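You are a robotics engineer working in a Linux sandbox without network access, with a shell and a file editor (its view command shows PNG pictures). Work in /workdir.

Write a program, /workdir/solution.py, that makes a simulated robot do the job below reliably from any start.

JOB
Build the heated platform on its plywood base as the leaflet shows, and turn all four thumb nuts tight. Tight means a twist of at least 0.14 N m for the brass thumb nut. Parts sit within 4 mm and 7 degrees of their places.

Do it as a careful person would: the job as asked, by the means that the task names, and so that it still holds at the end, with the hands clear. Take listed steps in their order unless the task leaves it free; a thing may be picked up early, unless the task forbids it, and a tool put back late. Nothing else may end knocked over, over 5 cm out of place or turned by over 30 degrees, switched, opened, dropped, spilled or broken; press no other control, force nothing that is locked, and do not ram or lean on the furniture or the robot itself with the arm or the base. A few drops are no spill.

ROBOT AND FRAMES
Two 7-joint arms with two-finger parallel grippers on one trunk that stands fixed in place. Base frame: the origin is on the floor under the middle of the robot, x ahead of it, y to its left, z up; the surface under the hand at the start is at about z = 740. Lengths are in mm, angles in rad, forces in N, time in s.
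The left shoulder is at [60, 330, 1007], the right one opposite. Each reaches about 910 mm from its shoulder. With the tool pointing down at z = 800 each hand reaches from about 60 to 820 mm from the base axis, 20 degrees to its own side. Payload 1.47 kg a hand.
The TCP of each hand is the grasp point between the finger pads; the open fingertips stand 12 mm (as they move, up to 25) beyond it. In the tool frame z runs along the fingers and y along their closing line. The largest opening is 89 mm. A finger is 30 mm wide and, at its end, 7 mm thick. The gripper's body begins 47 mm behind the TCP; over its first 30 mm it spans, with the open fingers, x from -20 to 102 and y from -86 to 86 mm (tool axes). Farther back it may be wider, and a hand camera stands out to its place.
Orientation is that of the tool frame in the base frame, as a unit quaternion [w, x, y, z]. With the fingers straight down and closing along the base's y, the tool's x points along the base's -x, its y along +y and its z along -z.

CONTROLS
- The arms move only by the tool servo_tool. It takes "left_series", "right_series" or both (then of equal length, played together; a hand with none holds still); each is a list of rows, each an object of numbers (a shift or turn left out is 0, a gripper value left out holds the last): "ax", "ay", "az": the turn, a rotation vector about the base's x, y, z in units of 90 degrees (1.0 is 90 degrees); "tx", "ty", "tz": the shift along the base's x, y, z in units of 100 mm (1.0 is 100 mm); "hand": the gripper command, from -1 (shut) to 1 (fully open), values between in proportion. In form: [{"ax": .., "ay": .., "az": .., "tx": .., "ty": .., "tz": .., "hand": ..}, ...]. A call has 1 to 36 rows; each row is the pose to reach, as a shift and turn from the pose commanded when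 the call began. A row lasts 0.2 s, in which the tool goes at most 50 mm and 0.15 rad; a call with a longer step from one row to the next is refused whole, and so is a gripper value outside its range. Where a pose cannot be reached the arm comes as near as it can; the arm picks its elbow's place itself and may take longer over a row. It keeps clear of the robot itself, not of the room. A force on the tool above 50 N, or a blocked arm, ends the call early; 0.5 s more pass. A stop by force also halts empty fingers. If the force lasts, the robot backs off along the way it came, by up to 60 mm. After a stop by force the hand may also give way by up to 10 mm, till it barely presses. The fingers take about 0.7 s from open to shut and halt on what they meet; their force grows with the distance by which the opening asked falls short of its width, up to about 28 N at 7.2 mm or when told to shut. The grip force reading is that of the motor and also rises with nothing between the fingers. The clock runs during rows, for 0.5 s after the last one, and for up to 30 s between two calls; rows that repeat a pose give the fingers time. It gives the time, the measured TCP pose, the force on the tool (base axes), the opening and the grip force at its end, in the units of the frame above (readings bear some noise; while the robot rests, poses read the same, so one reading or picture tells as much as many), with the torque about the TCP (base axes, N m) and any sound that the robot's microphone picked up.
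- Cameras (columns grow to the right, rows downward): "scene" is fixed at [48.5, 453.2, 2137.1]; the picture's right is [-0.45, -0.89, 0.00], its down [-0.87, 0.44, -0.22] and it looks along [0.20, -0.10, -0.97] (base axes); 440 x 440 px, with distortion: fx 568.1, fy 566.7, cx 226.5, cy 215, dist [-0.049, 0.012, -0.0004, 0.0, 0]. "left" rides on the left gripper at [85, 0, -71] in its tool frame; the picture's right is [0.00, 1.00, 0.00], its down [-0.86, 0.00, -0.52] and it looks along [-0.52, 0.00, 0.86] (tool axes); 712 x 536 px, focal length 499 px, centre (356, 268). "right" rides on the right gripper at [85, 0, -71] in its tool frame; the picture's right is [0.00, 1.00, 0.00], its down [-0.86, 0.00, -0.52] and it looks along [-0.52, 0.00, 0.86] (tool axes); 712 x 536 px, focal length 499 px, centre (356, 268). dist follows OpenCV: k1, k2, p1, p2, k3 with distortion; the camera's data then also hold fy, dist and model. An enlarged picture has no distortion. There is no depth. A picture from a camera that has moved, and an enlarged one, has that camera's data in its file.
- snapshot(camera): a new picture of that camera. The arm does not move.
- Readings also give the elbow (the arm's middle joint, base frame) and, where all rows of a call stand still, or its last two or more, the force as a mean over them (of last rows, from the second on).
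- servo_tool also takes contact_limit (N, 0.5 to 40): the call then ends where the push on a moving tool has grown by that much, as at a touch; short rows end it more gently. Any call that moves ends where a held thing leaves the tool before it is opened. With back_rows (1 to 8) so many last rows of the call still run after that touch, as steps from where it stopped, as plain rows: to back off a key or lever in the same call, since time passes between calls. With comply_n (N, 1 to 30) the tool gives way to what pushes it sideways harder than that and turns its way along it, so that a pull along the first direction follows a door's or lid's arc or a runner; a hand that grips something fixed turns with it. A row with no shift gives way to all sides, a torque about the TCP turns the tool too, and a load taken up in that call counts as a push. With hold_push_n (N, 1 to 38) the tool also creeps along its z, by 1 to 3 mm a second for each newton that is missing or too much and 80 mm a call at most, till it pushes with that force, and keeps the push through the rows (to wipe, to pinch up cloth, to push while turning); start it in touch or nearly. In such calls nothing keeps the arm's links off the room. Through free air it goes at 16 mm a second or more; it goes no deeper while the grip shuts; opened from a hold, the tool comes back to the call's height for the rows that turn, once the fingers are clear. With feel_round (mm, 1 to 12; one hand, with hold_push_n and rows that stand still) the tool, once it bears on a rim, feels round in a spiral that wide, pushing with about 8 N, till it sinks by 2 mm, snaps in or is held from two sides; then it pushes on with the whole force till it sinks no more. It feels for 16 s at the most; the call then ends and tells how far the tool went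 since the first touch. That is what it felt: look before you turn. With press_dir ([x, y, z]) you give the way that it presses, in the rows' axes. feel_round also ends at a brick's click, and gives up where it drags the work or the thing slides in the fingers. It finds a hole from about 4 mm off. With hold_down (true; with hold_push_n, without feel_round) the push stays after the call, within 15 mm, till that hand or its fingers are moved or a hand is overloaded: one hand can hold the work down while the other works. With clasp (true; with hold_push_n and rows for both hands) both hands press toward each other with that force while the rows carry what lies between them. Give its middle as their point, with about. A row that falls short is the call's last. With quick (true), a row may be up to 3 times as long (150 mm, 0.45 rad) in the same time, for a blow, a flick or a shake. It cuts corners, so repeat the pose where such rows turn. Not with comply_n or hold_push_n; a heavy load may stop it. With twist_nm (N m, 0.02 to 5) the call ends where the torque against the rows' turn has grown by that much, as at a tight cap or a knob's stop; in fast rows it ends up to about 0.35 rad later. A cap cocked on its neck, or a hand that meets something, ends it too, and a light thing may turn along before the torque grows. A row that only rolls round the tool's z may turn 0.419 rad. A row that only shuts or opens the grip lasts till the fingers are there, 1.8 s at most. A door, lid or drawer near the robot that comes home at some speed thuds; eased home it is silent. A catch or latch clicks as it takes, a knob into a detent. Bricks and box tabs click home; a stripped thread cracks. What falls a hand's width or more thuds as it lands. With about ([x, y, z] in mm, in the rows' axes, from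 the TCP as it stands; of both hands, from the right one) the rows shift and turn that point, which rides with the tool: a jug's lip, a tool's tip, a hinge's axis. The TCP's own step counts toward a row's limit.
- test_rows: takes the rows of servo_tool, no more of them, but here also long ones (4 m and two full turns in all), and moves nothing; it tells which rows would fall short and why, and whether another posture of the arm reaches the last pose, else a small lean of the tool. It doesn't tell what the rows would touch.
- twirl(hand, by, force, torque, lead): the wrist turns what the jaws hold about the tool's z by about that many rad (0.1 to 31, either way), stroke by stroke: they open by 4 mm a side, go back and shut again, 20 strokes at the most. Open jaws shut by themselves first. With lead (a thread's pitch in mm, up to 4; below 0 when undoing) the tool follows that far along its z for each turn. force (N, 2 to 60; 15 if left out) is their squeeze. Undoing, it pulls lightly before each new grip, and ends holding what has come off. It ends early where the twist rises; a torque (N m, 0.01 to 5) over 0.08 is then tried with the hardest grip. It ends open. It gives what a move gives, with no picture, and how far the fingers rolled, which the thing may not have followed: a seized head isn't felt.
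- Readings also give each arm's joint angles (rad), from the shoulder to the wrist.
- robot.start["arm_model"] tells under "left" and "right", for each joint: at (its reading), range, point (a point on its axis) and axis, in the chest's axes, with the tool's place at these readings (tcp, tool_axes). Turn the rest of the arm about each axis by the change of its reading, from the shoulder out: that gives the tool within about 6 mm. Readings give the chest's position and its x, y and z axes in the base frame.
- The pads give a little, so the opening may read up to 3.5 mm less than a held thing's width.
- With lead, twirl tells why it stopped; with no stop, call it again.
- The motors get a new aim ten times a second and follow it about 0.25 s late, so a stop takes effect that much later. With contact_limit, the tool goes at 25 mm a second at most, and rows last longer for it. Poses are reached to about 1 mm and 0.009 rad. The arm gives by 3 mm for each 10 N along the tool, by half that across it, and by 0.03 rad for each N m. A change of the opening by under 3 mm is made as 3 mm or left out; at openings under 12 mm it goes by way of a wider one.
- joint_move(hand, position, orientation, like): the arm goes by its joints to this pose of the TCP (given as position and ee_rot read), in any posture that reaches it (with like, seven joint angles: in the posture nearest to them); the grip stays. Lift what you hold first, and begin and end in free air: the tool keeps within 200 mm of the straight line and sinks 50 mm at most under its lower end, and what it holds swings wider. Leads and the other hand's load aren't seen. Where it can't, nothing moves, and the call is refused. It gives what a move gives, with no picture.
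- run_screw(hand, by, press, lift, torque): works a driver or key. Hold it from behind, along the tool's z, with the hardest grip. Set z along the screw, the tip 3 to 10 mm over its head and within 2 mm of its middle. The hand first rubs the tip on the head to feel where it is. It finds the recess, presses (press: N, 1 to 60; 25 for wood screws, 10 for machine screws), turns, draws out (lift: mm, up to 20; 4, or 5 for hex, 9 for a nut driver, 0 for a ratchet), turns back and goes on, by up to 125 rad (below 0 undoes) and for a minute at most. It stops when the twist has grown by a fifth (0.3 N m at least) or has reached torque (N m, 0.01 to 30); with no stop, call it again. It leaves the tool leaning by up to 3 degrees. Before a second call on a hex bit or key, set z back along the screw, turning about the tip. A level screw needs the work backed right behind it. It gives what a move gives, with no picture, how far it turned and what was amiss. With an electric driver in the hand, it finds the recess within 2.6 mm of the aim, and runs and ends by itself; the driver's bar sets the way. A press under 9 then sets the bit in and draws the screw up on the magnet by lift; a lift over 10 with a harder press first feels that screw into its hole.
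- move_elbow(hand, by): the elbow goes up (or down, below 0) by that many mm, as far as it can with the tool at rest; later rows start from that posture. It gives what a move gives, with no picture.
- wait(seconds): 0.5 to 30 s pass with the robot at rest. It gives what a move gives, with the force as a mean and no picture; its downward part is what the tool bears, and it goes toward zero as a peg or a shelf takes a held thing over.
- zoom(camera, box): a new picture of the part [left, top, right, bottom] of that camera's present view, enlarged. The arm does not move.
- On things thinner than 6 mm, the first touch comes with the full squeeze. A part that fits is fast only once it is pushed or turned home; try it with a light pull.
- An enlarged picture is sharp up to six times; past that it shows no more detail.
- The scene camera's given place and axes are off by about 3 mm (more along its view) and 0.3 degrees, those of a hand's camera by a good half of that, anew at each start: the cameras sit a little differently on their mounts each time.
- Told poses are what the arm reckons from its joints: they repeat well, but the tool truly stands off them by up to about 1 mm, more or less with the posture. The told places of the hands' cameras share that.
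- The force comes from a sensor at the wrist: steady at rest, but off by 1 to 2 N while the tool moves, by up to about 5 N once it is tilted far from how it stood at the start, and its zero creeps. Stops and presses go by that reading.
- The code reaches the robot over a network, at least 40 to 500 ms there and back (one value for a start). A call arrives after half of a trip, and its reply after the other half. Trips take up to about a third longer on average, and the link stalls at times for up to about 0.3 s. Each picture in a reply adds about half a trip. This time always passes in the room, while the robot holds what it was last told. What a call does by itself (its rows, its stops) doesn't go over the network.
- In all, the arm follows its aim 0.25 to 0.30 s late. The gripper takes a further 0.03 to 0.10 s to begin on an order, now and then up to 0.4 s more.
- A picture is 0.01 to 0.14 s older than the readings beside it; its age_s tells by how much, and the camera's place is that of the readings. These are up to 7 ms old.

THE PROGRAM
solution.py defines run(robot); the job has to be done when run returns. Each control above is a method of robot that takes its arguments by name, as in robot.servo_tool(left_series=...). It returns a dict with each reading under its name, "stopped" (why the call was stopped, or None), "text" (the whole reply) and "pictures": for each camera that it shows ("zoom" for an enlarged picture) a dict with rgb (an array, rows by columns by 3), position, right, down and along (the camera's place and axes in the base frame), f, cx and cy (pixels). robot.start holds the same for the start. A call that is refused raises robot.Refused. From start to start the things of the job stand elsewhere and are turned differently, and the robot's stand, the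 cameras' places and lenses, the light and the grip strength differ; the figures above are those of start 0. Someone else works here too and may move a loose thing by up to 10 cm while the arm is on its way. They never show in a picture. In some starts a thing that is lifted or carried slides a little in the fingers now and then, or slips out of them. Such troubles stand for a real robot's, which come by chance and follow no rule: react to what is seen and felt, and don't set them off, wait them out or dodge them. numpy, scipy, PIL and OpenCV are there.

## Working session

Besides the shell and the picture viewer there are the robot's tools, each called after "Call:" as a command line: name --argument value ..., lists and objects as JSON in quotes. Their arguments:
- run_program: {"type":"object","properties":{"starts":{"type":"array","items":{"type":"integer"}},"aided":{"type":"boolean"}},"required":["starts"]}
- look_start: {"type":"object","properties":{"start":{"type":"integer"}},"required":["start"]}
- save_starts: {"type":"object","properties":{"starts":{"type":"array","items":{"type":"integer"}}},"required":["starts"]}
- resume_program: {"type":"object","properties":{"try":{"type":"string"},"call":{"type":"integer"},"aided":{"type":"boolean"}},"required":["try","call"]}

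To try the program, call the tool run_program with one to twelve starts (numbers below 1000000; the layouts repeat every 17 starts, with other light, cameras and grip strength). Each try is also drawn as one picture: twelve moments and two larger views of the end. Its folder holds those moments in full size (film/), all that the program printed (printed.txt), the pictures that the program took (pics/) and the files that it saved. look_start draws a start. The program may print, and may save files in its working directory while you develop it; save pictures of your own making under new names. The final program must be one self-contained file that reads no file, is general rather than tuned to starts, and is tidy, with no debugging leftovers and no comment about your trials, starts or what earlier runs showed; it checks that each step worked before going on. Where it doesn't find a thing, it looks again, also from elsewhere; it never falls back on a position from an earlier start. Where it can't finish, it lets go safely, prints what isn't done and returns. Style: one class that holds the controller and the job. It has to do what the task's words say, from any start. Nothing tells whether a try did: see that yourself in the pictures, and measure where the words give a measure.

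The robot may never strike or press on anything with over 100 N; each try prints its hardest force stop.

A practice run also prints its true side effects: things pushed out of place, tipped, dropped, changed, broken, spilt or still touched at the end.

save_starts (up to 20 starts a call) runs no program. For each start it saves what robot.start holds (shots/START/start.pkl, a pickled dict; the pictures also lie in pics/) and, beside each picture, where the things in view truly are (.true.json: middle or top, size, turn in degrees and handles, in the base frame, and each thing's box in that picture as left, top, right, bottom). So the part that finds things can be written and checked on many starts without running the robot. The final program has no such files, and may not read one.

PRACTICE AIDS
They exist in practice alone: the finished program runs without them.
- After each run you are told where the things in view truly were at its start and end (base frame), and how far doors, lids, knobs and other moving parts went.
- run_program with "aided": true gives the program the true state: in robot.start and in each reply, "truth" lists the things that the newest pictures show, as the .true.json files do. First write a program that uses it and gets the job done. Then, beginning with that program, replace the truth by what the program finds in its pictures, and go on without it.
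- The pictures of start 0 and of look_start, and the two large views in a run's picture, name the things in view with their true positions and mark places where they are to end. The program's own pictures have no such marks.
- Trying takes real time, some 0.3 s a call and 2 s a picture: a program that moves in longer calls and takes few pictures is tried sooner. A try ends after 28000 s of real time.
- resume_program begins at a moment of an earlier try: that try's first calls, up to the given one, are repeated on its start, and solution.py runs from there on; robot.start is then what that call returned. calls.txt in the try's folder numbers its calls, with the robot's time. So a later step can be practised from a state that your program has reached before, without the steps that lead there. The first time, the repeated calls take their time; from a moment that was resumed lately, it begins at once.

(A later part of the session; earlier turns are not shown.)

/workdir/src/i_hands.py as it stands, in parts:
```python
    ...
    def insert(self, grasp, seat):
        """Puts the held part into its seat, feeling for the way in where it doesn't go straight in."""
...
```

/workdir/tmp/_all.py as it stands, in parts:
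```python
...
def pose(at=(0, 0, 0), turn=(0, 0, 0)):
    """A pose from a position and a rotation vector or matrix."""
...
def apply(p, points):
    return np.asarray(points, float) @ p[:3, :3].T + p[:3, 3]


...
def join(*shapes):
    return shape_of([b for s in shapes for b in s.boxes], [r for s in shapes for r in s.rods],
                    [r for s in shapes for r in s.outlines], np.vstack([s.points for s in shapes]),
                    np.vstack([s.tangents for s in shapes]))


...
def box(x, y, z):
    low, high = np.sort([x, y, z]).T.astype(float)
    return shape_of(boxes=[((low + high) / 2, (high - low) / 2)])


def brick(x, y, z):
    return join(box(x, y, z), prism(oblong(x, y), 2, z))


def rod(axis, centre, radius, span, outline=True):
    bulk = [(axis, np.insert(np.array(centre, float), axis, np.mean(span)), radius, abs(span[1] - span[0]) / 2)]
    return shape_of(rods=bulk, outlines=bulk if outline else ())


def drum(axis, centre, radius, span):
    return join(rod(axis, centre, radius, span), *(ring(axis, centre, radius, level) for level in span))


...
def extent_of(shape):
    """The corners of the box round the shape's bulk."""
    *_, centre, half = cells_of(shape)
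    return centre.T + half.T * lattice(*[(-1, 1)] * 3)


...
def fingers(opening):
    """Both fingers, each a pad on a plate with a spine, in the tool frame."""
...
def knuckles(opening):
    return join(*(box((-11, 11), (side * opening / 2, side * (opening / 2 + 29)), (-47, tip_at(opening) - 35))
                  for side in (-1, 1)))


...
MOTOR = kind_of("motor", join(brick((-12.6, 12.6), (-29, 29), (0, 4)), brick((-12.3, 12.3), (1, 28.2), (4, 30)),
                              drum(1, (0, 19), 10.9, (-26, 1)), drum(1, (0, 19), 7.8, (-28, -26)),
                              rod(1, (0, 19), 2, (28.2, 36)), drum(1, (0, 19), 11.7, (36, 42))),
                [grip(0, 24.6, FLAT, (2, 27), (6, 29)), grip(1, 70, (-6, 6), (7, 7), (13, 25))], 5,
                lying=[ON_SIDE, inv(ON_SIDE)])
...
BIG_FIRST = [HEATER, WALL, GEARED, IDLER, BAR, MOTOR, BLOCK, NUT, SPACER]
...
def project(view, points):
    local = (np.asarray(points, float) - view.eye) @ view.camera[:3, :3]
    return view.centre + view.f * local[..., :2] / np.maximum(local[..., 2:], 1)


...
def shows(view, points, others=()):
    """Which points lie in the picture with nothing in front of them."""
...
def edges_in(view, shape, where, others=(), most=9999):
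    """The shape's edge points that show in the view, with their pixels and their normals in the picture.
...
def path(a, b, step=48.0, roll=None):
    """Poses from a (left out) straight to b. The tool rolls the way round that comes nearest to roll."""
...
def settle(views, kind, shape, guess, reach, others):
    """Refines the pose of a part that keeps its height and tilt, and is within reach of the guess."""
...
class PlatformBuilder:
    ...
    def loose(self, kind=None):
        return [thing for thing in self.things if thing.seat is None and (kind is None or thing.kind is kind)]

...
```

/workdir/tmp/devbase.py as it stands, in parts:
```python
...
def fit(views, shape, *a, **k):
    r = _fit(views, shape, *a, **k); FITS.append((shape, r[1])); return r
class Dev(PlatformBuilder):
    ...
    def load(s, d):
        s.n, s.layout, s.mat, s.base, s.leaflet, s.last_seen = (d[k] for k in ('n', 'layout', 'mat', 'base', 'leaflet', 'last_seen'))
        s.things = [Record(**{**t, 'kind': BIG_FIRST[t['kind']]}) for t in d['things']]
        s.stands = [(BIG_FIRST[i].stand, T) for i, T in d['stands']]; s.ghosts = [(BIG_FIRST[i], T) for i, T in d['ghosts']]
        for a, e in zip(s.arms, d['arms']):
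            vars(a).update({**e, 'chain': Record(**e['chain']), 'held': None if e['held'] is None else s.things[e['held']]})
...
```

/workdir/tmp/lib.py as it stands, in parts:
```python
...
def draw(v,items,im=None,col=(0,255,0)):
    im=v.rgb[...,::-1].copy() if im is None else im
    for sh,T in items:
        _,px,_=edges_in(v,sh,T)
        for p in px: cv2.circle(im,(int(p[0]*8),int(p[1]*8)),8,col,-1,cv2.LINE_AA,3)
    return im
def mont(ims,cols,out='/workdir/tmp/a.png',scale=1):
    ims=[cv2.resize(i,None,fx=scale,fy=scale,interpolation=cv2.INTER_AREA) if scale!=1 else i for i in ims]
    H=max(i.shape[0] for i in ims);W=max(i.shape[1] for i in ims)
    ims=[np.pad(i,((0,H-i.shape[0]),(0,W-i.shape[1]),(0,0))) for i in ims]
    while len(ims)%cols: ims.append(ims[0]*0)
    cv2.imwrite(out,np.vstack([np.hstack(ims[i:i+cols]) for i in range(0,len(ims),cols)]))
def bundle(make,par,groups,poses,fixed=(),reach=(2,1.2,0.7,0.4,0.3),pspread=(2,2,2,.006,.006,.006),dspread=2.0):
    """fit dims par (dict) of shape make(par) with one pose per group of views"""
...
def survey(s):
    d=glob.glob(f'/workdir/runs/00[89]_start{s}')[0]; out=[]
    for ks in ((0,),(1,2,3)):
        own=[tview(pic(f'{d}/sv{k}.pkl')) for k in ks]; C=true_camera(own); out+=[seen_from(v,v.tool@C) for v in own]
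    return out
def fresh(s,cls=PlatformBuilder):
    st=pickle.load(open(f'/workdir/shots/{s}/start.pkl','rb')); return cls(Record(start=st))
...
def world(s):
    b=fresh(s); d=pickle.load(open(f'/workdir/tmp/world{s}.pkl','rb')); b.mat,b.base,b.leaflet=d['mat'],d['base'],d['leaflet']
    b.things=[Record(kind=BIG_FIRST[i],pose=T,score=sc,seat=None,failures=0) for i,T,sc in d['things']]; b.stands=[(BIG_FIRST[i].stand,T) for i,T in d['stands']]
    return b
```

```bash
cd /workdir && ls runs/010_start8/v | tr '\n' ' ' | cut -c1-600; echo; grep -n -E 'motor|heater' runs/010_start4/log.txt | grep -E 'inspect|choose' | cut -c1-220; python3 - <<'E'
import sys; sys.path.insert(0,'tmp')
from lib import *
f=lambda r,n:cv2.imread(f'runs/010_start{r}/v/{n}')
mont([f(8,'72.png'),f(8,'72.jpg'),f(8,'78.png'),f(8,'88.png')],2)
E
```

```text
10.pkl 10.png 105.jpg 105.pkl 105.png 106.jpg 106.pkl 106.png 108.jpg 108.pkl 108.png 109.jpg 109.pkl 109.png 114.jpg 114.pkl 114.png 115.jpg 115.pkl 115.png 117.jpg 117.pkl 117.png 118.jpg 118.pkl 118.png 12.jpg 12.pkl 12.png 121.jpg 121.pkl 121.png 122.jpg 122.pkl 122.png 124.jpg 124.pkl 124.png 125.jpg 125.pkl 125.png 130.jpg 130.pkl 130.png 131.jpg 131.pkl 131.png 139.pkl 139.png 141.jpg 141.pkl 141.png 146.jpg 146.pkl 146.png 147.jpg 147.pkl 147.png 149.jpg 149.pkl 149.png 150.jpg 150.pkl 150.png 155.jpg 155.pkl 155.png 156.jpg 156.pkl 156.png 158.jpg 158.pkl 158.png 159.jpg 159.pkl 159.p

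9:[10 22s]  choose motor [511.02 -37.58 748.76] direct left cost 2.2 w 70 open [80.0, 76.0] tool [ 0.    7.   26.53] r[  0. 180.   0.] tilts [0, 0] 0.2cpu
11:[12 39s]   inspect motor [511.13 -39.89 749.62] r[  -3.76   -5.49 -114.45] d[ 0.12 -2.3   0.86] r[-5.59  0.28  1.  ] [0.62 0.64 0.63 0.37 0.47 0.34 0.49 0.79 0.79 0.76 0.78] truth roller motor [ 0.91  0.08 -0.14] yaw 
41:[43 77s]   inspect motor [510.21 201.57 761.37] r[ -3.92  -6.01 -89.71] d[-0.91 -0.25  1.24] r[-5.76 -1.09  0.79] [0.65 0.75 0.75 0.43 0.31 0.41 0.37 0.68 0.77 0.73 0.67] truth roller motor [0.65 0.71 0.23] yaw -91.0 
44:[43 77s]  choose motor [510.21 201.57 761.37] direct left cost 2.2 w 70 open [80.0, 76.0] tool [ 0.    7.   27.16] r[  0. 180.   0.] tilts [6, 0] 0.2cpu
46:[45 80s]   inspect motor [510.34 202.12 761.2 ] r[ -3.84  -6.05 -88.95] d[ 0.13  0.55 -0.17] r[ 0.01 -0.03  0.76] [0.73 0.59 0.59 0.45 0.32 0.44 0.41 0.77 0.77 0.72 0.68] truth roller motor [0.55 0.08 0.39] yaw -91.0 
52:[49 88s]  choose motor [510.34 202.12 761.2 ] direct left cost 2.2 w 70 open [80.0, 76.0] tool [ 0.    7.   27.34] r[  0. 180.   0.] tilts [6, 0] 0.2cpu
54:[51 90s]   inspect motor [509.63 201.97 761.09] r[ -3.79  -6.1  -88.44] d[-0.71 -0.15 -0.11] r[-0.02 -0.04  0.51] [0.72 0.62 0.6  0.46 0.39 0.34 0.44 0.6  0.75 0.71 0.67] truth roller motor [1.29 0.18 0.5 ] yaw -90.0 
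75:[70 145s]   inspect motor [509.66 203.34 758.36] r[  1.35  -0.06 -88.9 ] d[-1.43  4.04  0.44] r[ 0.82 -1.43 -0.38] [0.59 0.48 0.4  0.46 0.7  0.71 0.39 0.78 0.75 0.67 0.78] truth roller motor [ 1.08 -1.25  1.19] yaw -9
79:[70 145s]  choose heater [489.93 599.92 758.86] direct left cost 2.2 w 12 open [22.0, 18.0] tool [-44.     0.    28.18] r[127.28 127.28   0.  ] tilts [0, 0] 0.3cpu
85:[75 157s]   inspect heater [489.86 600.47 760.88] r[  0.07   0.05 -90.03] d[-0.07  0.55  2.02] r[0.06 0.01 0.11] [0.96] truth platform heater [-0.86 -0.46 -0.78] yaw -90.0 tilt 0
100:[88 174s]   inspect heater [473.5  303.9  760.08] r[  0.18   0.01 -90.54] d[-0.02  0.03 -0.17] r[0.06 0.1  0.02] [0.88] truth platform heater [-0.48  0.12  0.02] yaw -91.0 tilt 0
```

View /workdir/tmp/a.png

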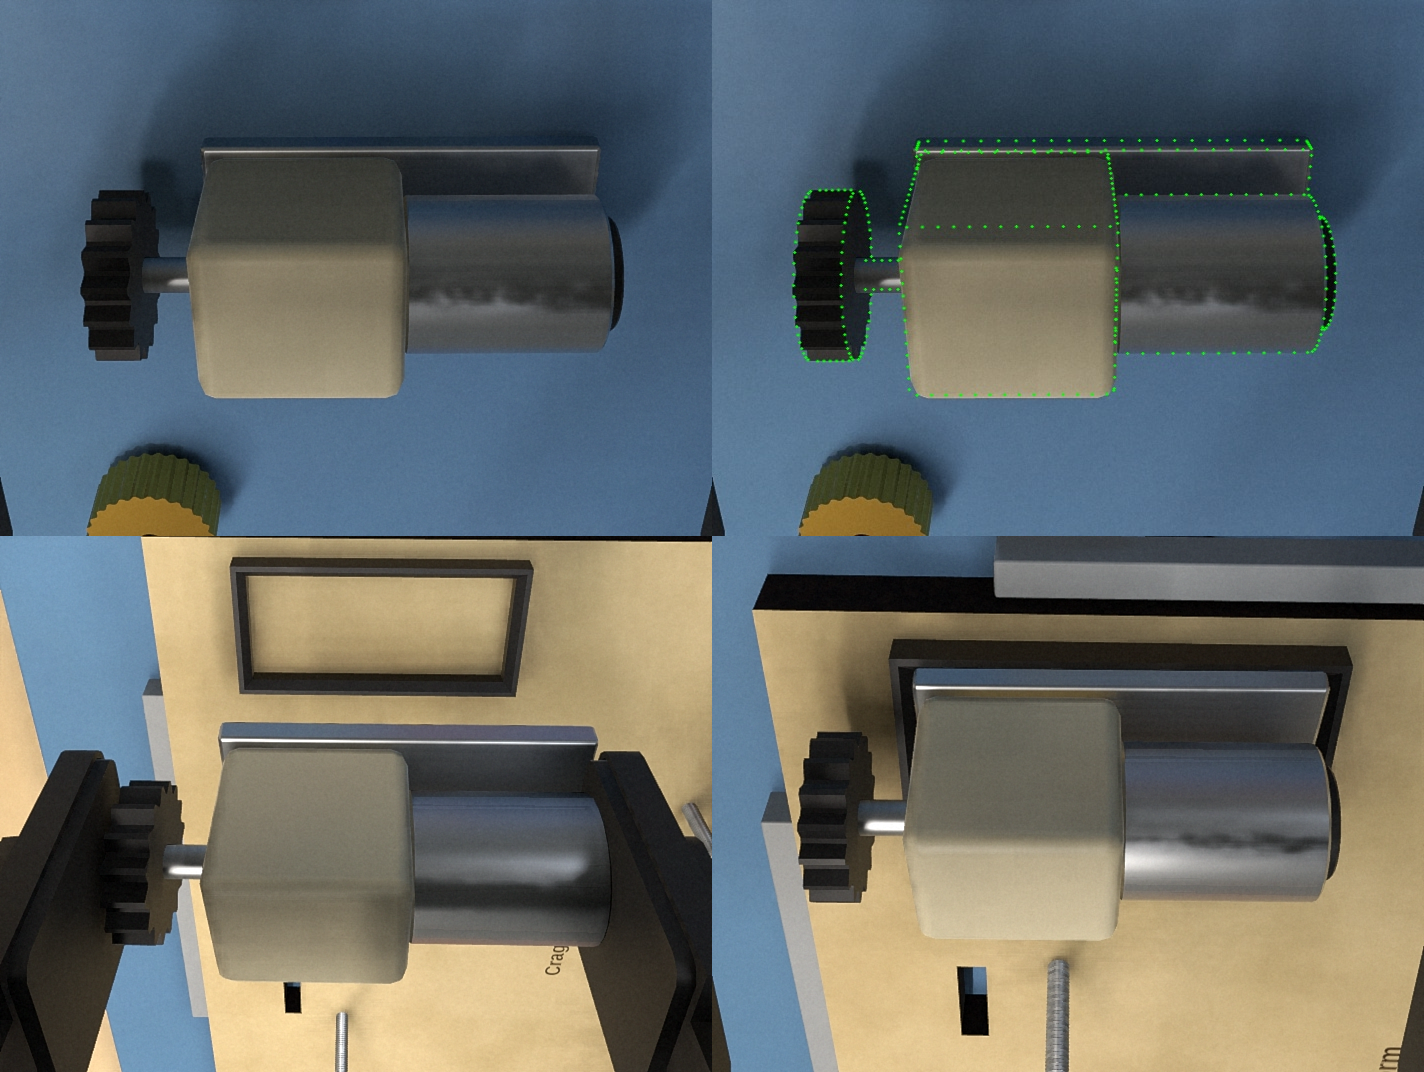

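```bash
cd /workdir && cat >> tmp/lib.py <<'E'
def rv(run,n):
    d=pickle.load(open(f'/workdir/runs/{run}/v/{n}.pkl','rb')); rgb=cv2.imread(f'/workdir/runs/{run}/v/{n}.png')[...,::-1].copy(); o=round(d['opening']*2)/2
    v=Record(camera=d['camera'],eye=d['camera'][:3,3],f=d['f'],rgb=rgb,size=np.array(rgb.shape[1::-1]),centre=d['centre'],cache={},tool=d['tool'],side=d['side'],state=d['state'],opening=d['opening'])
    v.screens=[(fingers(o),v.tool,.4),(knuckles(o),v.tool,0)]; return v
def restore(d,s=None):
    b=fresh(d['layout'] if s is None else s)
    b.mat,b.base,b.leaflet,b.last_seen=(d[k] for k in ('mat','base','leaflet','last_seen'))
    b.things=[Record(**{**t,'kind':BIG_FIRST[t['kind']]}) for t in d['things']]
    b.stands=[(BIG_FIRST[i].stand,T) for i,T in d['stands']]
    for a,e in zip(b.arms,d['arms']): vars(a).update({**e,'chain':Record(**e['chain']),'held':None if e['held'] is None else b.things[e['held']]})
    return b
def truth(s,name):
    return [t for f in sorted(glob.glob(f'/workdir/shots/{s}/pics/*.true.json')) for t in json.load(open(f))['things'] if name in t['name']]
def fp(p): return f"{p[:3, 3]} r{np.degrees(Rotation.from_matrix(p[:3, :3]).as_rotvec())}"
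E
cat > tmp/t15.py <<'E'
from lib import *
print(truth(8,'motor')[0]); print(truth(4,'motor')[0]); print(truth(8,'heater')[0],truth(8,'nut')[:1])
def rounded(x,y,z,r):
    lim=np.array([x,y,z],float); inner=lim+[r,-r]; parts=[]
    for ax in range(3):
        parts.append(box(*[lim[k] if k==ax else inner[k] for k in range(3)]))
        parts+=[rod(ax,c,r,inner[ax]) for c in itertools.product(*np.delete(inner,ax,0))]
    return join(*parts)
def make(p):
    p=Record(**p)
    return join(brick((-p.a,p.a),(-p.b,p.b),(0,p.t)), rounded((-p.g,p.g),(p.y0,p.y1),(p.z0,p.zt),p.r),
      drum(1,(0,p.zc),p.rc,(p.ye,p.y0)), drum(1,(0,p.zc),p.rk,(p.yk,p.ye)), rod(1,(0,p.zp),p.rs,(p.y1,p.p0)), drum(1,(0,p.zp),p.rp,(p.p0,p.p1)))
par=dict(a=12.5,b=29,t=4,g=12.3,y0=1,y1=28.2,z0=4,zt=28.5,r=2.5,zc=17,rc=10.9,ye=-26,rk=7.8,yk=-28,zp=19,rs=2,p0=36,p1=42,rp=11.5)
groups=[];poses=[]
def flat(T): return pose((*T[:2,3],749.4),Z*np.arctan2(T[1,0],T[0,0]))
for run,n,at,yaw in (('010_start8',72,(540,-97),-64),('010_start4',12,(511.5,-39),-116)):
    v=rv(run,n); T,sh=settle([v],MOTOR,make(par),pose((*at,749.4),Z*np.radians(yaw)),4,()); groups.append([v]); poses.append(flat(T)); print(fp(T),sh)
for s in (0,1,2,3,5,6,7,9,10,11,13,14,15,16):
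    b=world(s); T=b.loose(MOTOR)[0].pose; vs=[v for v in survey(s) if shows(v,apply(T,extent_of(MOTOR.shape))).all()]
    if vs: groups.append(vs[:1]); poses.append(flat(T))
par,poses=bundle(make,par,groups,poses,fixed=('z0',),pspread=(3,3,.15,.002,.002,.05),reach=(2,1.2,0.7,0.4))
print([round(fit(g,make(par),T,(3,3,.5,.004,.004,.1))[1],2) for g,T in zip(groups,poses)])
ims=[draw(g[0],[(make(par),T)]) for g,T in zip(groups[:2],poses)]
for g,T in zip(groups[2:14],poses[2:]):
    v=g[0]; c=project(v,apply(T,MOTOR.middle)); M=np.array([[2.4,0,178-2.4*c[0]],[0,2.4,134-2.4*c[1]]]); im=cv2.warpAffine(v.rgb[...,::-1].copy(),M,(356,268),flags=cv2.INTER_CUBIC)
    for p in edges_in(v,make(par),T)[1]: q=M@np.r_[p,1]; cv2.circle(im,(int(q[0]*8),int(q[1]*8)),5,(0,255,0),-1,cv2.LINE_AA,3)
    ims.append(im)
cv2.imwrite('a.png',np.vstack([np.hstack(ims[:2])]+[np.hstack(ims[2+4*i:6+4*i]) for i in range(2)]))
E
cd tmp && OMP_NUM_THREADS=1 timeout 500 python3 -u t15.py
```

```text
{'name': 'roller motor', 'centre': [547.0, -96.0, 765.0], 'size': [26.0, 73.0, 30.0], 'yaw': -64.0, 'tilt': 0, 'foot_top_z': [750.0, 780.0]}
{'name': 'roller motor', 'centre': [518.0, -41.0, 765.0], 'size': [26.0, 73.0, 30.0], 'yaw': -116.0, 'tilt': 0, 'foot_top_z': [750.0, 780.0]}
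{'name': 'platform heater', 'centre': [539.0, 500.0, 768.0], 'size': [100.0, 100.0, 16.0], 'yaw': -90.0, 'tilt': 0, 'foot_top_z': [760.0, 776.0], 'box': [301, 198, 414, 293]} []
[539.81  -99.169 750.112] r[  0.032  -0.028 -65.339] 0.73
[510.85  -38.311 750.208] r[   0.042   -0.06  -114.265] 0.6372549019607843
a=12.37(0.03) b=28.52(0.02) t=3.66(0.06) g=12.20(0.02) y0=0.21(0.03) y1=27.63(0.03) zt=29.87(0.09) r=0.80(0.06) zc=17.60(0.06) rc=10.92(0.02) ye=-26.69(0.03) rk=7.68(0.03) yk=-28.83(0.03) zp=17.46(0.06) rs=1.02(0.03) p0=36.07(0.03) p1=41.85(0.03) rp=11.77(0.02) | med res 0.190
[np.float64(0.9), np.float64(0.89), np.float64(0.92), np.float64(0.94), np.float64(0.96), np.float64(0.95), np.float64(0.86), np.float64(0.87), np.float64(0.92), np.float64(0.96), np.float64(0.83), np.float64(0.9), np.float64(0.95), np.float64(0.93), np.float64(0.93)]
```

View /workdir/tmp/a.png

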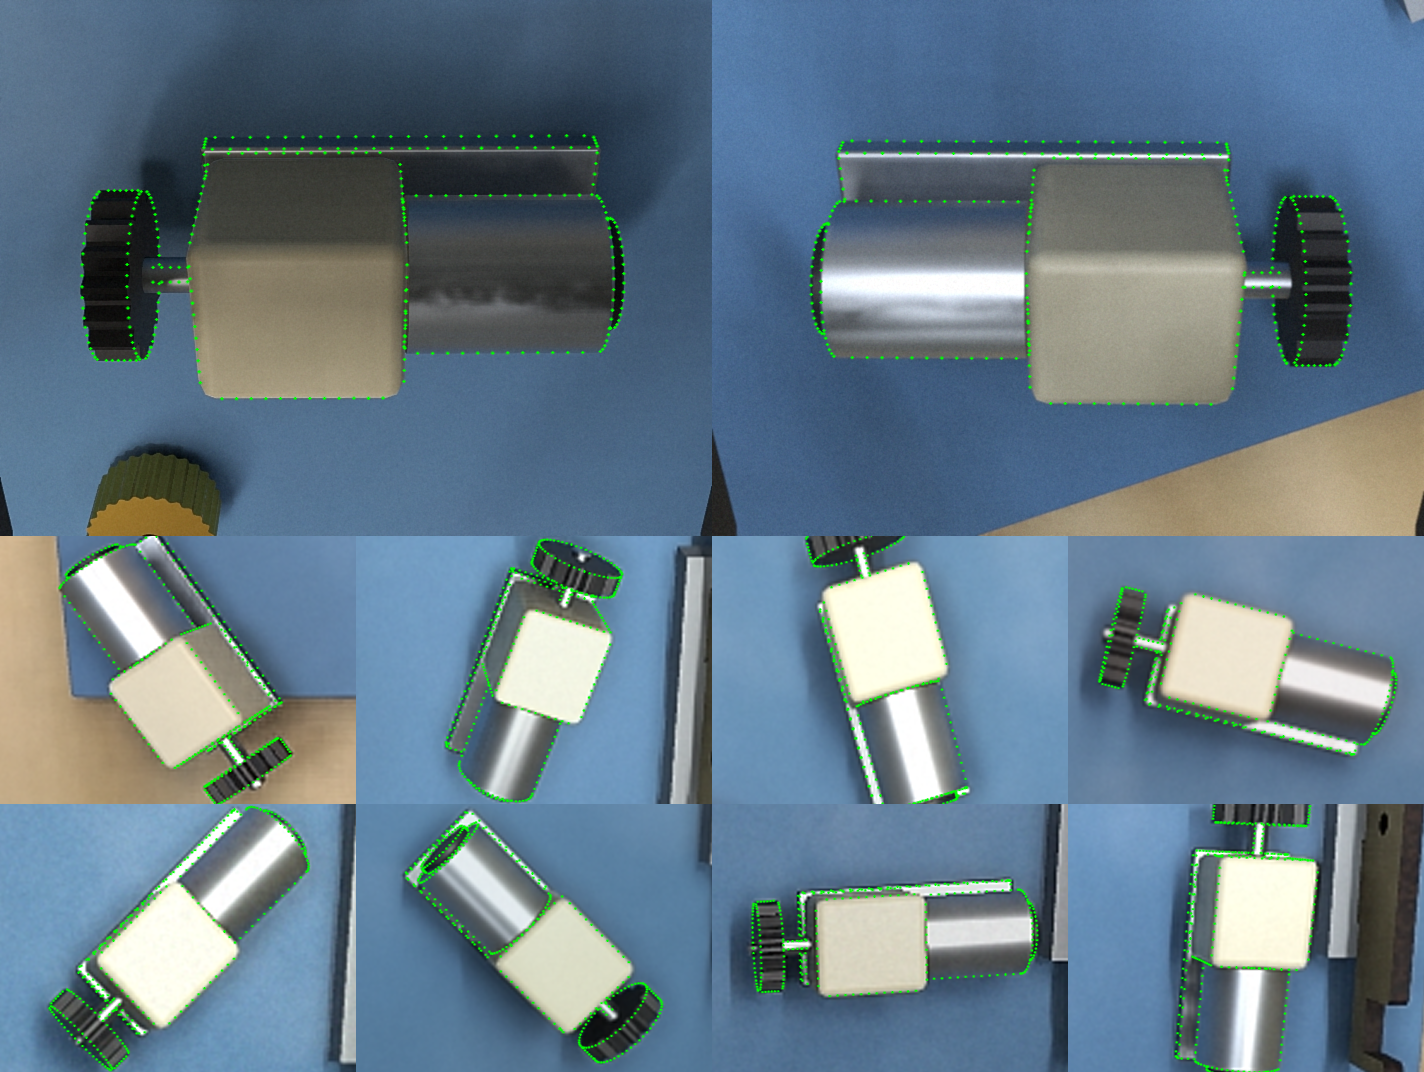

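```bash
cd /workdir/tmp && sed -i "s/^par=dict(a=12.5.*/par=dict(a=12.6,b=28.8,t=3.9,g=12.5,y0=0.2,y1=28,z0=4,zt=30,r=2,zc=17.2,rc=11,ye=-26.8,rk=7.7,yk=-29,zp=17.2,rs=2.4,p0=36.2,p1=42,rp=11.8)/; s/fixed=('z0',)/fixed=('z0','r','rs','zt')/; s/749.4/749.8/g; s/reach=(2,1.2,0.7,0.4))/reach=(1.2,0.7,0.4)); print(np.array([p[2,3] for p in poses])); print([fp(fit(g,make(par),T,(3,3,3,.1,.1,.1))[0]) for g,T in zip(groups[:2],poses)])/" t15.py && OMP_NUM_THREADS=1 timeout 500 python3 -u t15.py | tail -6; cd ..;  ./lg 010_start4 71 161 | head -60
```

```text
[540.057 -98.223 749.528] r[  0.16   -0.019 -64.165] 0.8885135135135135
[511.259 -39.071 749.834] r[   0.129   -0.139 -115.658] 0.8595317725752508
a=12.59(0.02) b=28.54(0.02) t=3.52(0.05) g=12.20(0.02) y0=-0.06(0.03) y1=27.71(0.03) zc=17.04(0.05) rc=10.93(0.02) ye=-26.78(0.03) rk=7.69(0.03) yk=-28.94(0.03) zp=16.79(0.05) p0=36.03(0.03) p1=41.83(0.03) rp=11.78(0.02) | med res 0.199
[750.086 750.396 749.804 749.778 749.822 749.833 749.885 749.652 749.742 749.777 749.649 749.782 749.842 749.828 749.696]
['[540.378 -98.301 750.174] r[  0.457   0.3   -64.011]', '[511.588 -38.818 750.473] r[   0.463   -0.073 -115.65 ]']
[np.float64(0.9), np.float64(0.87), np.float64(0.88), np.float64(0.9), np.float64(0.92), np.float64(0.89), np.float64(0.87), np.float64(0.87), np.float64(0.87), np.float64(0.92), np.float64(0.87), np.float64(0.87), np.float64(0.92), np.float64(0.9), np.float64(0.88)]
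[73 156s] l joint_move {'position': [490.0055408246738, 643.9068823384413, 913.2086855737132], 'like': [-0.6308409137428486, 0.38245260075163273, 0.0, 1.9668688664675271, 5.283808210577914e-05, 0.7918587864464861, -0.6331972813135
[73 156s] TEXT 
[75 157s] inspect heater [489.86 600.47 760.88] r[0.07 0.05 -90.03] d[-0.07 0.55 2.02] r[0.06 0.01 0.11] [0.96] tr[-0.86 -0.46 -0.78] yaw -90.0 tilt 0
[80 164s] measure hold d[-0.54 0.05 0.61] r[0.25 -0.07 -0.06] base d[0.19 0.29 0.53] r[0.13 0.09 -0.05] [0.82 0.81 0.81 1.] in base [0.28 -0.62 57.13] r[-0.01 -0.08 -0.16] tr[-0.4 -0.14 -0.09] yaw -90.0 tilt 0
[82 166s] measure hold d[0.01 0.01 0.07] r[0.08 -0.07 -0.01] base d[0.07 -0.03 0.31] r[-0.07 -0.01 0.03] [0.81 0.81 0.8 0.95] in base [0.34 -0.56 27.73] r[-0.08 0.09 -0.2] tr[-0.51 -0.12 0.01] yaw -90.0 tilt 0
[84 171s] lower left -0.2 d[0.54 0.29 -0.2] r[0.05 -0.1 -0.17]
[85 171s] measure hold d[0.01 -0.04 -0.12] r[-0.04 0.13 0.05] base d[-0.23 0.07 -0.6] r[0.14 -0.07 -0.01] [0.78 0.78 0.79 0.9] in base [-0.32 0.69 0.44] r[0.17 -0.08 -0.23] tr[-0.48 0.13 -0.11] yaw -91.0 tilt 0
[85 171s] fits True d[0.69 0.31 0.44] r[-0.08 -0.17 -0.23]
[88 174s] inspect heater [473.5 303.9 760.08] r[0.18 0.01 -90.54] d[-0.02 0.03 -0.17] r[0.06 0.1 0.02] [0.88] tr[-0.48 0.12 0.02] yaw -91.0 tilt 0
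[88 174s] fits True d[0.68 0.32 0.31] r[-0.07 -0.05 -0.19]
[88 174s] INSTALL heater [0. 0. 0.] True 29s real 385
[88 174s] choose clamp bar [323.66 425.39 753.75] direct left cost 2.4 w 14 open [24.0, 20.0] tool [0. 0. 23.08] r[180. 0. 0.] tilts [0, 0] 0.3cpu
[90 177s] inspect clamp bar [323.56 426.49 754.91] r[0.06 0.17 -60.11] d[-0.1 1.1 1.16] r[0.12 0.07 -0.02] [0.99] tr[-0.56 -0.49 0.09] yaw -60.0 tilt 0
[95 184s] measure hold d[0.43 0.06 -0.75] r[0.03 0.22 0.05] base d[0.24 -0.09 0.48] r[-0.15 -0.07 0.01] [0.82 0.78 0.78 0.89] in base [0.75 46.11 63.61] r[0.12 -0.24 -0.1] tr[-0.02 0.57 -0.95] yaw -90.0 tilt 0
[97 186s] measure hold d[0.1 -0.05 -0.18] r[0.02 0.05 0.05] base d[0.04 0.05 -0.04] r[-0.04 0.04 -0.02] [0.81 0.7 0.69 0.91] in base [0.42 45.74 33.26] r[0.2 -0.23 -0.08] tr[-0.78 0.17 -0.53] yaw -90.0 tilt 0
[99 191s] lower left 0.46 d[0.22 0.37 0.46] r[-0.27 -0.12 -0.08]
[100 191s] measure hold d[0.03 0.05 -0.04] r[-0.01 0.09 -0.04] base d[-0.12 -0.11 -0.14] r[-0.1 -0.07 0.] [0.81 0.76 0.79 0.96] in base [-0.33 46.34 7.19] r[0.06 -0.24 -0.03] tr[-0.31 0.5 -1.37] yaw -90.0 tilt 0
[100 191s] fits True d[0.34 0.33 0.59] r[-0.24 -0.06 -0.03]
[103 194s] inspect clamp bar [519.46 303.74 767.52] r[-0.16 -0.48 -90.45] d[0.15 0.25 0.15] r[-0.04 -0. -0.07] [0.86] tr[-0.46 0.26 -0.52] yaw -90.0 tilt 0
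[103 194s] fits True d[0.49 0.57 0.74] r[-0.3 -0.04 -0.11]
[103 194s] INSTALL clamp bar [0. 46. 6.6] True 21s real 417
[103 194s] choose thumb nut [534.87 41.44 756.73] direct left cost 2.6 w 22 open [32.0, 28.0] tool [0. 0. 18.36] r[127.28 127.28 0.] tilts [0, 0] 0.8cpu
[105 198s] inspect thumb nut [534.91 43.13 756.85] r[-0.03 -0.01 -0.] d[0.04 1.69 0.12] r[-0. 0. -0.] [0.87] no truth
[111 207s] measure hold d[-0.49 -0.02 -0.82] r[-0.03 -0.55 -0.] base d[0.04 0.2 0.18] r[0.19 -0.07 -0.01] [0.92 0.92 0.91 0.92] in base [-46.73 45.86 66.89] r[-0.53 0.38 -78.09] no truth
[114 209s] measure hold d[-0.37 0.04 -1.76] r[0. 0.14 0.] base d[0.61 -0.13 -0.35] r[-0.01 0.15 -0.18] [0.86 0.91 0.89 0.94] in base [-46.83 45.78 44.62] r[0.44 0.12 -77.85] no truth
[116 213s] lower left 3.02 d[0.15 -0.75 3.02] r[0.11 -0.09 -0.17]
[117 272s] l twirl {'by': 31, 'force': 15, 'torque': 0.2, 'lead': 0.7} 59.2s -> [519.6 348.5 802.9] F [-0.3 0.1 0.5] o 32.3 0.0 
[117 272s] TEXT fingers rolled: 17.104 | strokes: 6
[118 341s] l twirl {'by': 31, 'force': 15, 'torque': 0.2, 'lead': 0.7} 69.5s -> [520.5 349. 800.8] F [-0.1 0.1 0.9] o 32.3 0.0 
[118 341s] TEXT fingers rolled: 18.85 | strokes: 7
[119 365s] l twirl {'by': 31, 'force': 15, 'torque': 0.2, 'lead': 0.7} 23.5s -> [520. 349.1 799.6] F [-0.1 0. 0.8] o 32.3 0.1 the twist at the wrist rose to the torque asked for
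[119 365s] TEXT fingers rolled: 2.234 | strokes: 3 | stopped: the twist at the wrist rose to the torque asked for
[121 366s] inspect thumb nut [503.27 368.55 771.34] r[49.57 93.41 93.62] d[-16.35 18.73 -12.] r[-94.43 24.13 -63.9] [0.44 0.49 0.67 0.42 0.41 0.59 0.32 0.46 0.69 0.53 0.67] no truth
[121 366s] fits False d[-16.78 19.51 -8.27] r[-50.43 74.51 0.03]
[121 366s] TROUBLE thumb nut it did not stay in its seat
[121 366s] choose thumb nut [400.34 25.59 756.71] direct left cost 2.9 w 22 open [32.0, 28.0] tool [0. 0. 19.29] r[127.28 127.28 0.] tilts [0, 0] 0.5cpu
[123 371s] inspect thumb nut [400.84 27.13 756.75] r[-0.02 0. 0.] d[0.5 1.54 0.03] r[0.01 -0.01 0.] [0.88] no truth
[129 379s] measure hold d[-0.09 -0.06 -0.58] r[-0.01 0.08 0.] base d[0.01 0.05 0.07] r[-0.04 0.03 -0.06] [0.86 0.88 0.87 0.89] in base [-46.57 45.64 66.21] r[0.16 -0. -46.1] no truth
[132 381s] measure hold d[-0.41 0.09 -0.44] r[0.03 0.17 -0.] base d[0.23 0.04 0.09] r[0.07 -0. -0.03] [0.86 0.86 0.87 0.93] in base [-45.81 47.16 53.3] r[0.44 -0.24 -46.3] no truth
[134 384s] l 6r [-0.54 0.06 -14.32] {cl3} 1.0s -> [524.3 348.9 832.1] F [-1.4 -0.4 5.1] o 20.8 25.0 stopped in row 2 the force on the tool passed i
[134 384s] lower left 26.9 d[3.64 0.17 26.9] r[-0.13 0.18 -0.23]
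[135 444s] l twirl {'by': 31, 'force': 15, 'torque': 0.2, 'lead': 0.7} 60.0s -> [524.1 347.9 831.8] F [0. 0.3 1.1] o 32.0 0.2 
[135 444s] TEXT stops so far: 1, the hardest at 52 N | fingers rolled: 17.628 | strokes: 7
[136 514s] l twirl {'by': 31, 'force': 15, 'torque': 0.2, 'lead': 0.7} 69.5s -> [524.4 348.3 832.] F [-0.2 0.6 0.8] o 32.0 0.0 
[136 514s] TEXT stops so far: 1, the hardest at 52 N | fingers rolled: 18.85 | strokes: 7
[137 583s] l twirl {'by': 31, 'force': 15, 'torque': 0.2, 'lead': 0.7} 69.2s -> [523.5 351.3 832.4] F [-0.2 0.4 0.9] o 32.0 0.0 
[137 583s] TEXT stops so far: 1, the hardest at 52 N | fingers rolled: 18.85 | strokes: 7
[138 621s] l twirl {'by': 31, 'force': 15, 'torque': 0.2, 'lead': 0.7} 38.1s -> [523.5 351.4 831.6] F [-0.1 0.4 0.9] o 0.0 20.2 the grip shut on nothing
[138 621s] TEXT stops so far: 1, the hardest at 52 N | fingers rolled: 6.283 | strokes: 3 | stopped: the grip shut on nothing
[140 622s] inspect thumb nut [521.99 350.02 804.78] r[-0.14 -0.3 -68.78] d[-1.47 -1.57 -8.79] r[-1.47 0.91 -0.34] [0.51 0.3 0.3 0.25 0.46 0.25 0.47 0.83 0.83 0.58 0.83] no truth
[140 622s] fits False d[1.62 0.97 25.01] r[-0.37 -0.12 -0.]
[140 622s] TROUBLE thumb nut it did not stay in its seat
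[140 622s] choose thumb nut [521.99 350.02 804.78] direct left cost 2.8 w 22 open [32.0, 28.0] tool [0. 0. 19.29] r[127.28 127.28 0.] tilts [0, 0] 0.9cpu
[142 627s] inspect thumb nut [521.92 348.52 804.64] r[-0.14 -0.3 -68.79] d[-0.06 -1.5 -0.14] r[-0. 0.01 -0.02] [0.74 0.32 0.47 0.27 0.47 0.32 0.36 0.77 0.78 0.76 0.6] no truth
[148 634s] measure hold d[-0.55 0.16 3.79] r[0.12 3.88 -0.01] base d[0. 0. 0.] r[0. 0. 0.] [0.26 0.72 0.71 0.25] in base [-46.95 46.93 62.87] r[3.86 -1.15 -38.07] no truth
[148 634s] TROUBLE thumb nut the base is not where it was
[150 638s] l 9r [-30.32 -290.14 -44.7] 2.7s -> [495.6 66.3 829.] F [-1.9 2. -0.1] o 21.6 25.2 stopped in row 9 the force on the tool passed i
[154 644s] l joint_move {'position': [490.192730305907, 59.00601755007493, 919.5130527336656], 'like': [0.5662628680319138, 0.3590069904839168, 0.0, 2.0796264197575995, -0.02175348817726352, 0.7043109088165636, -0.0815372331897426
[154 644s] TEXT stops so far: 2, the hardest at 52 N
[158 650s] l 15r [-1.72 -2.24 -34.54] {cl3} 1.2s -> [493.4 62.7 805.1] F [-1. 1.9 -1.5] o 20.3 25.0 stopped in row 3 
```

```bash
cd /workdir && awk '{n=substr($1,2)+0; if((n>=112&&n<=117)||(n>=130&&n<=135)||(n>=143&&n<=150))print}' runs/010_start4/log.txt | grep -E '^\S+ \S+      l' | sed -E 's/ +/ /g' | cut -c1-260; python3 - <<'E'
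import sys; sys.path.insert(0,'tmp')
from lib import *
f=lambda r,n:cv2.imread(f'runs/010_start{r}/v/{n}')
mont([f(4,'114.jpg'),f(4,'121.png'),f(4,'132.jpg'),f(4,'140.png'),f(4,'147.png'),f(0,'55.jpg')],3,scale=0.7)
E
```

```text
[112 209s] l 4r [ 0.06 -0.16 -30.47] h9.00 2.2s -> [519.8 349.3 820.9] F [-5.4 1.2 13.2] T [0.01 0.11 0.02] o 22.1 24.9 
[115 211s] l 2r [ 0.88 -0.7 -3.27] h9.00 1.9s -> [520.2 348.5 817.2] F [-7.1 1.2 13.5] T [0. 0.09 0.02] o 21.6 25.3 
[116 213s] l 5r [ -0.01 -0.01 -10.98] h9.00 {'contact_limit': 3} 1.6s -> [520.3 347.7 806.3] F [-6.5 -0.2 13.6] T [0.02 0.02 0.01] o 21.6 24.6 
[117 272s] l twirl {'by': 31, 'force': 15, 'torque': 0.2, 'lead': 0.7} 59.2s -> [519.6 348.5 802.9] F [-0.3 0.1 0.5] T [-0.01 -0.04 -0.01] o 32.3 0.0 
[130 381s] l 4r [ 0.16 -0.2 -30.45] h9.00 2.2s -> [521.7 348.6 831.5] F [-14.3 -0.2 34.4] T [-0.2 0.43 -0.11] o 21.1 25.0 
[133 383s] l 2r [ 0.15 -0.17 -5.15] h9.00 1.9s -> [522.9 348.5 831.2] F [-18.4 0. 44.4] T [-0.28 0.7 -0.12] o 20.8 25.5 
[134 384s] l 6r [ -0.54 0.06 -14.32] h9.00 {'contact_limit': 3} 1.0s -> [524.3 348.9 832.1] F [-1.4 -0.4 5.1] T [-0.02 0.11 -0.03] o 20.8 25.0 stopped in row 2 (left hand): the force on the tool passed i
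[135 444s] l twirl {'by': 31, 'force': 15, 'torque': 0.2, 'lead': 0.7} 60.0s -> [524.1 347.9 831.8] F [0. 0.3 1.1] T [-0.05 -0.02 0. ] o 32.0 0.2 
[143 631s] l 9r [ -0.04 -1.59 -39.95] h9.00 {'contact_limit': 7} 3.5s -> [521.4 349.2 823.5] F [-0.2 0.4 0.7] T [-0.06 -0.04 -0.02] o 32.0 0.0 
[144 632s] l 1r [0. 0. 0.] h-1.00 1.0s -> [521.6 349.2 823.6] F [-0.2 0. 0.9] T [-0.06 -0.04 0.03] o 21.1 24.8 
[145 633s] l 3r [ 0. 0. 12.] h9.00 {'contact_limit': 15} 1.3s -> [519.9 348.2 832.8] F [-1.9 -1.8 -5.9] T [-0.01 -0.05 0.08] o 21.6 24.8 
[146 634s] l 4r [-1.52 0.41 8.96] h9.00 1.4s -> [521.2 350.1 845.7] F [ 1.9 1.5 -2.4] T [ 0.06 -0.1 0.13] o 22.1 24.9 
[149 636s] l 1r [0. 0. 4.22] h9.00 {'contact_limit': 25} 1.5s -> [520.4 349.2 848.8] F [ 1.2 0.2 -3.3] T [ 0.06 -0.15 0.14] o 22.4 25.4 
[150 638s] l 9r [ -30.32 -290.14 -44.7 ] h9.00 2.7s -> [495.6 66.3 829. ] F [-1.9 2. -0.1] T [-0.08 0.02 0.01] o 21.6 25.2 stopped in row 9 (left hand): the force on the tool passed i
```

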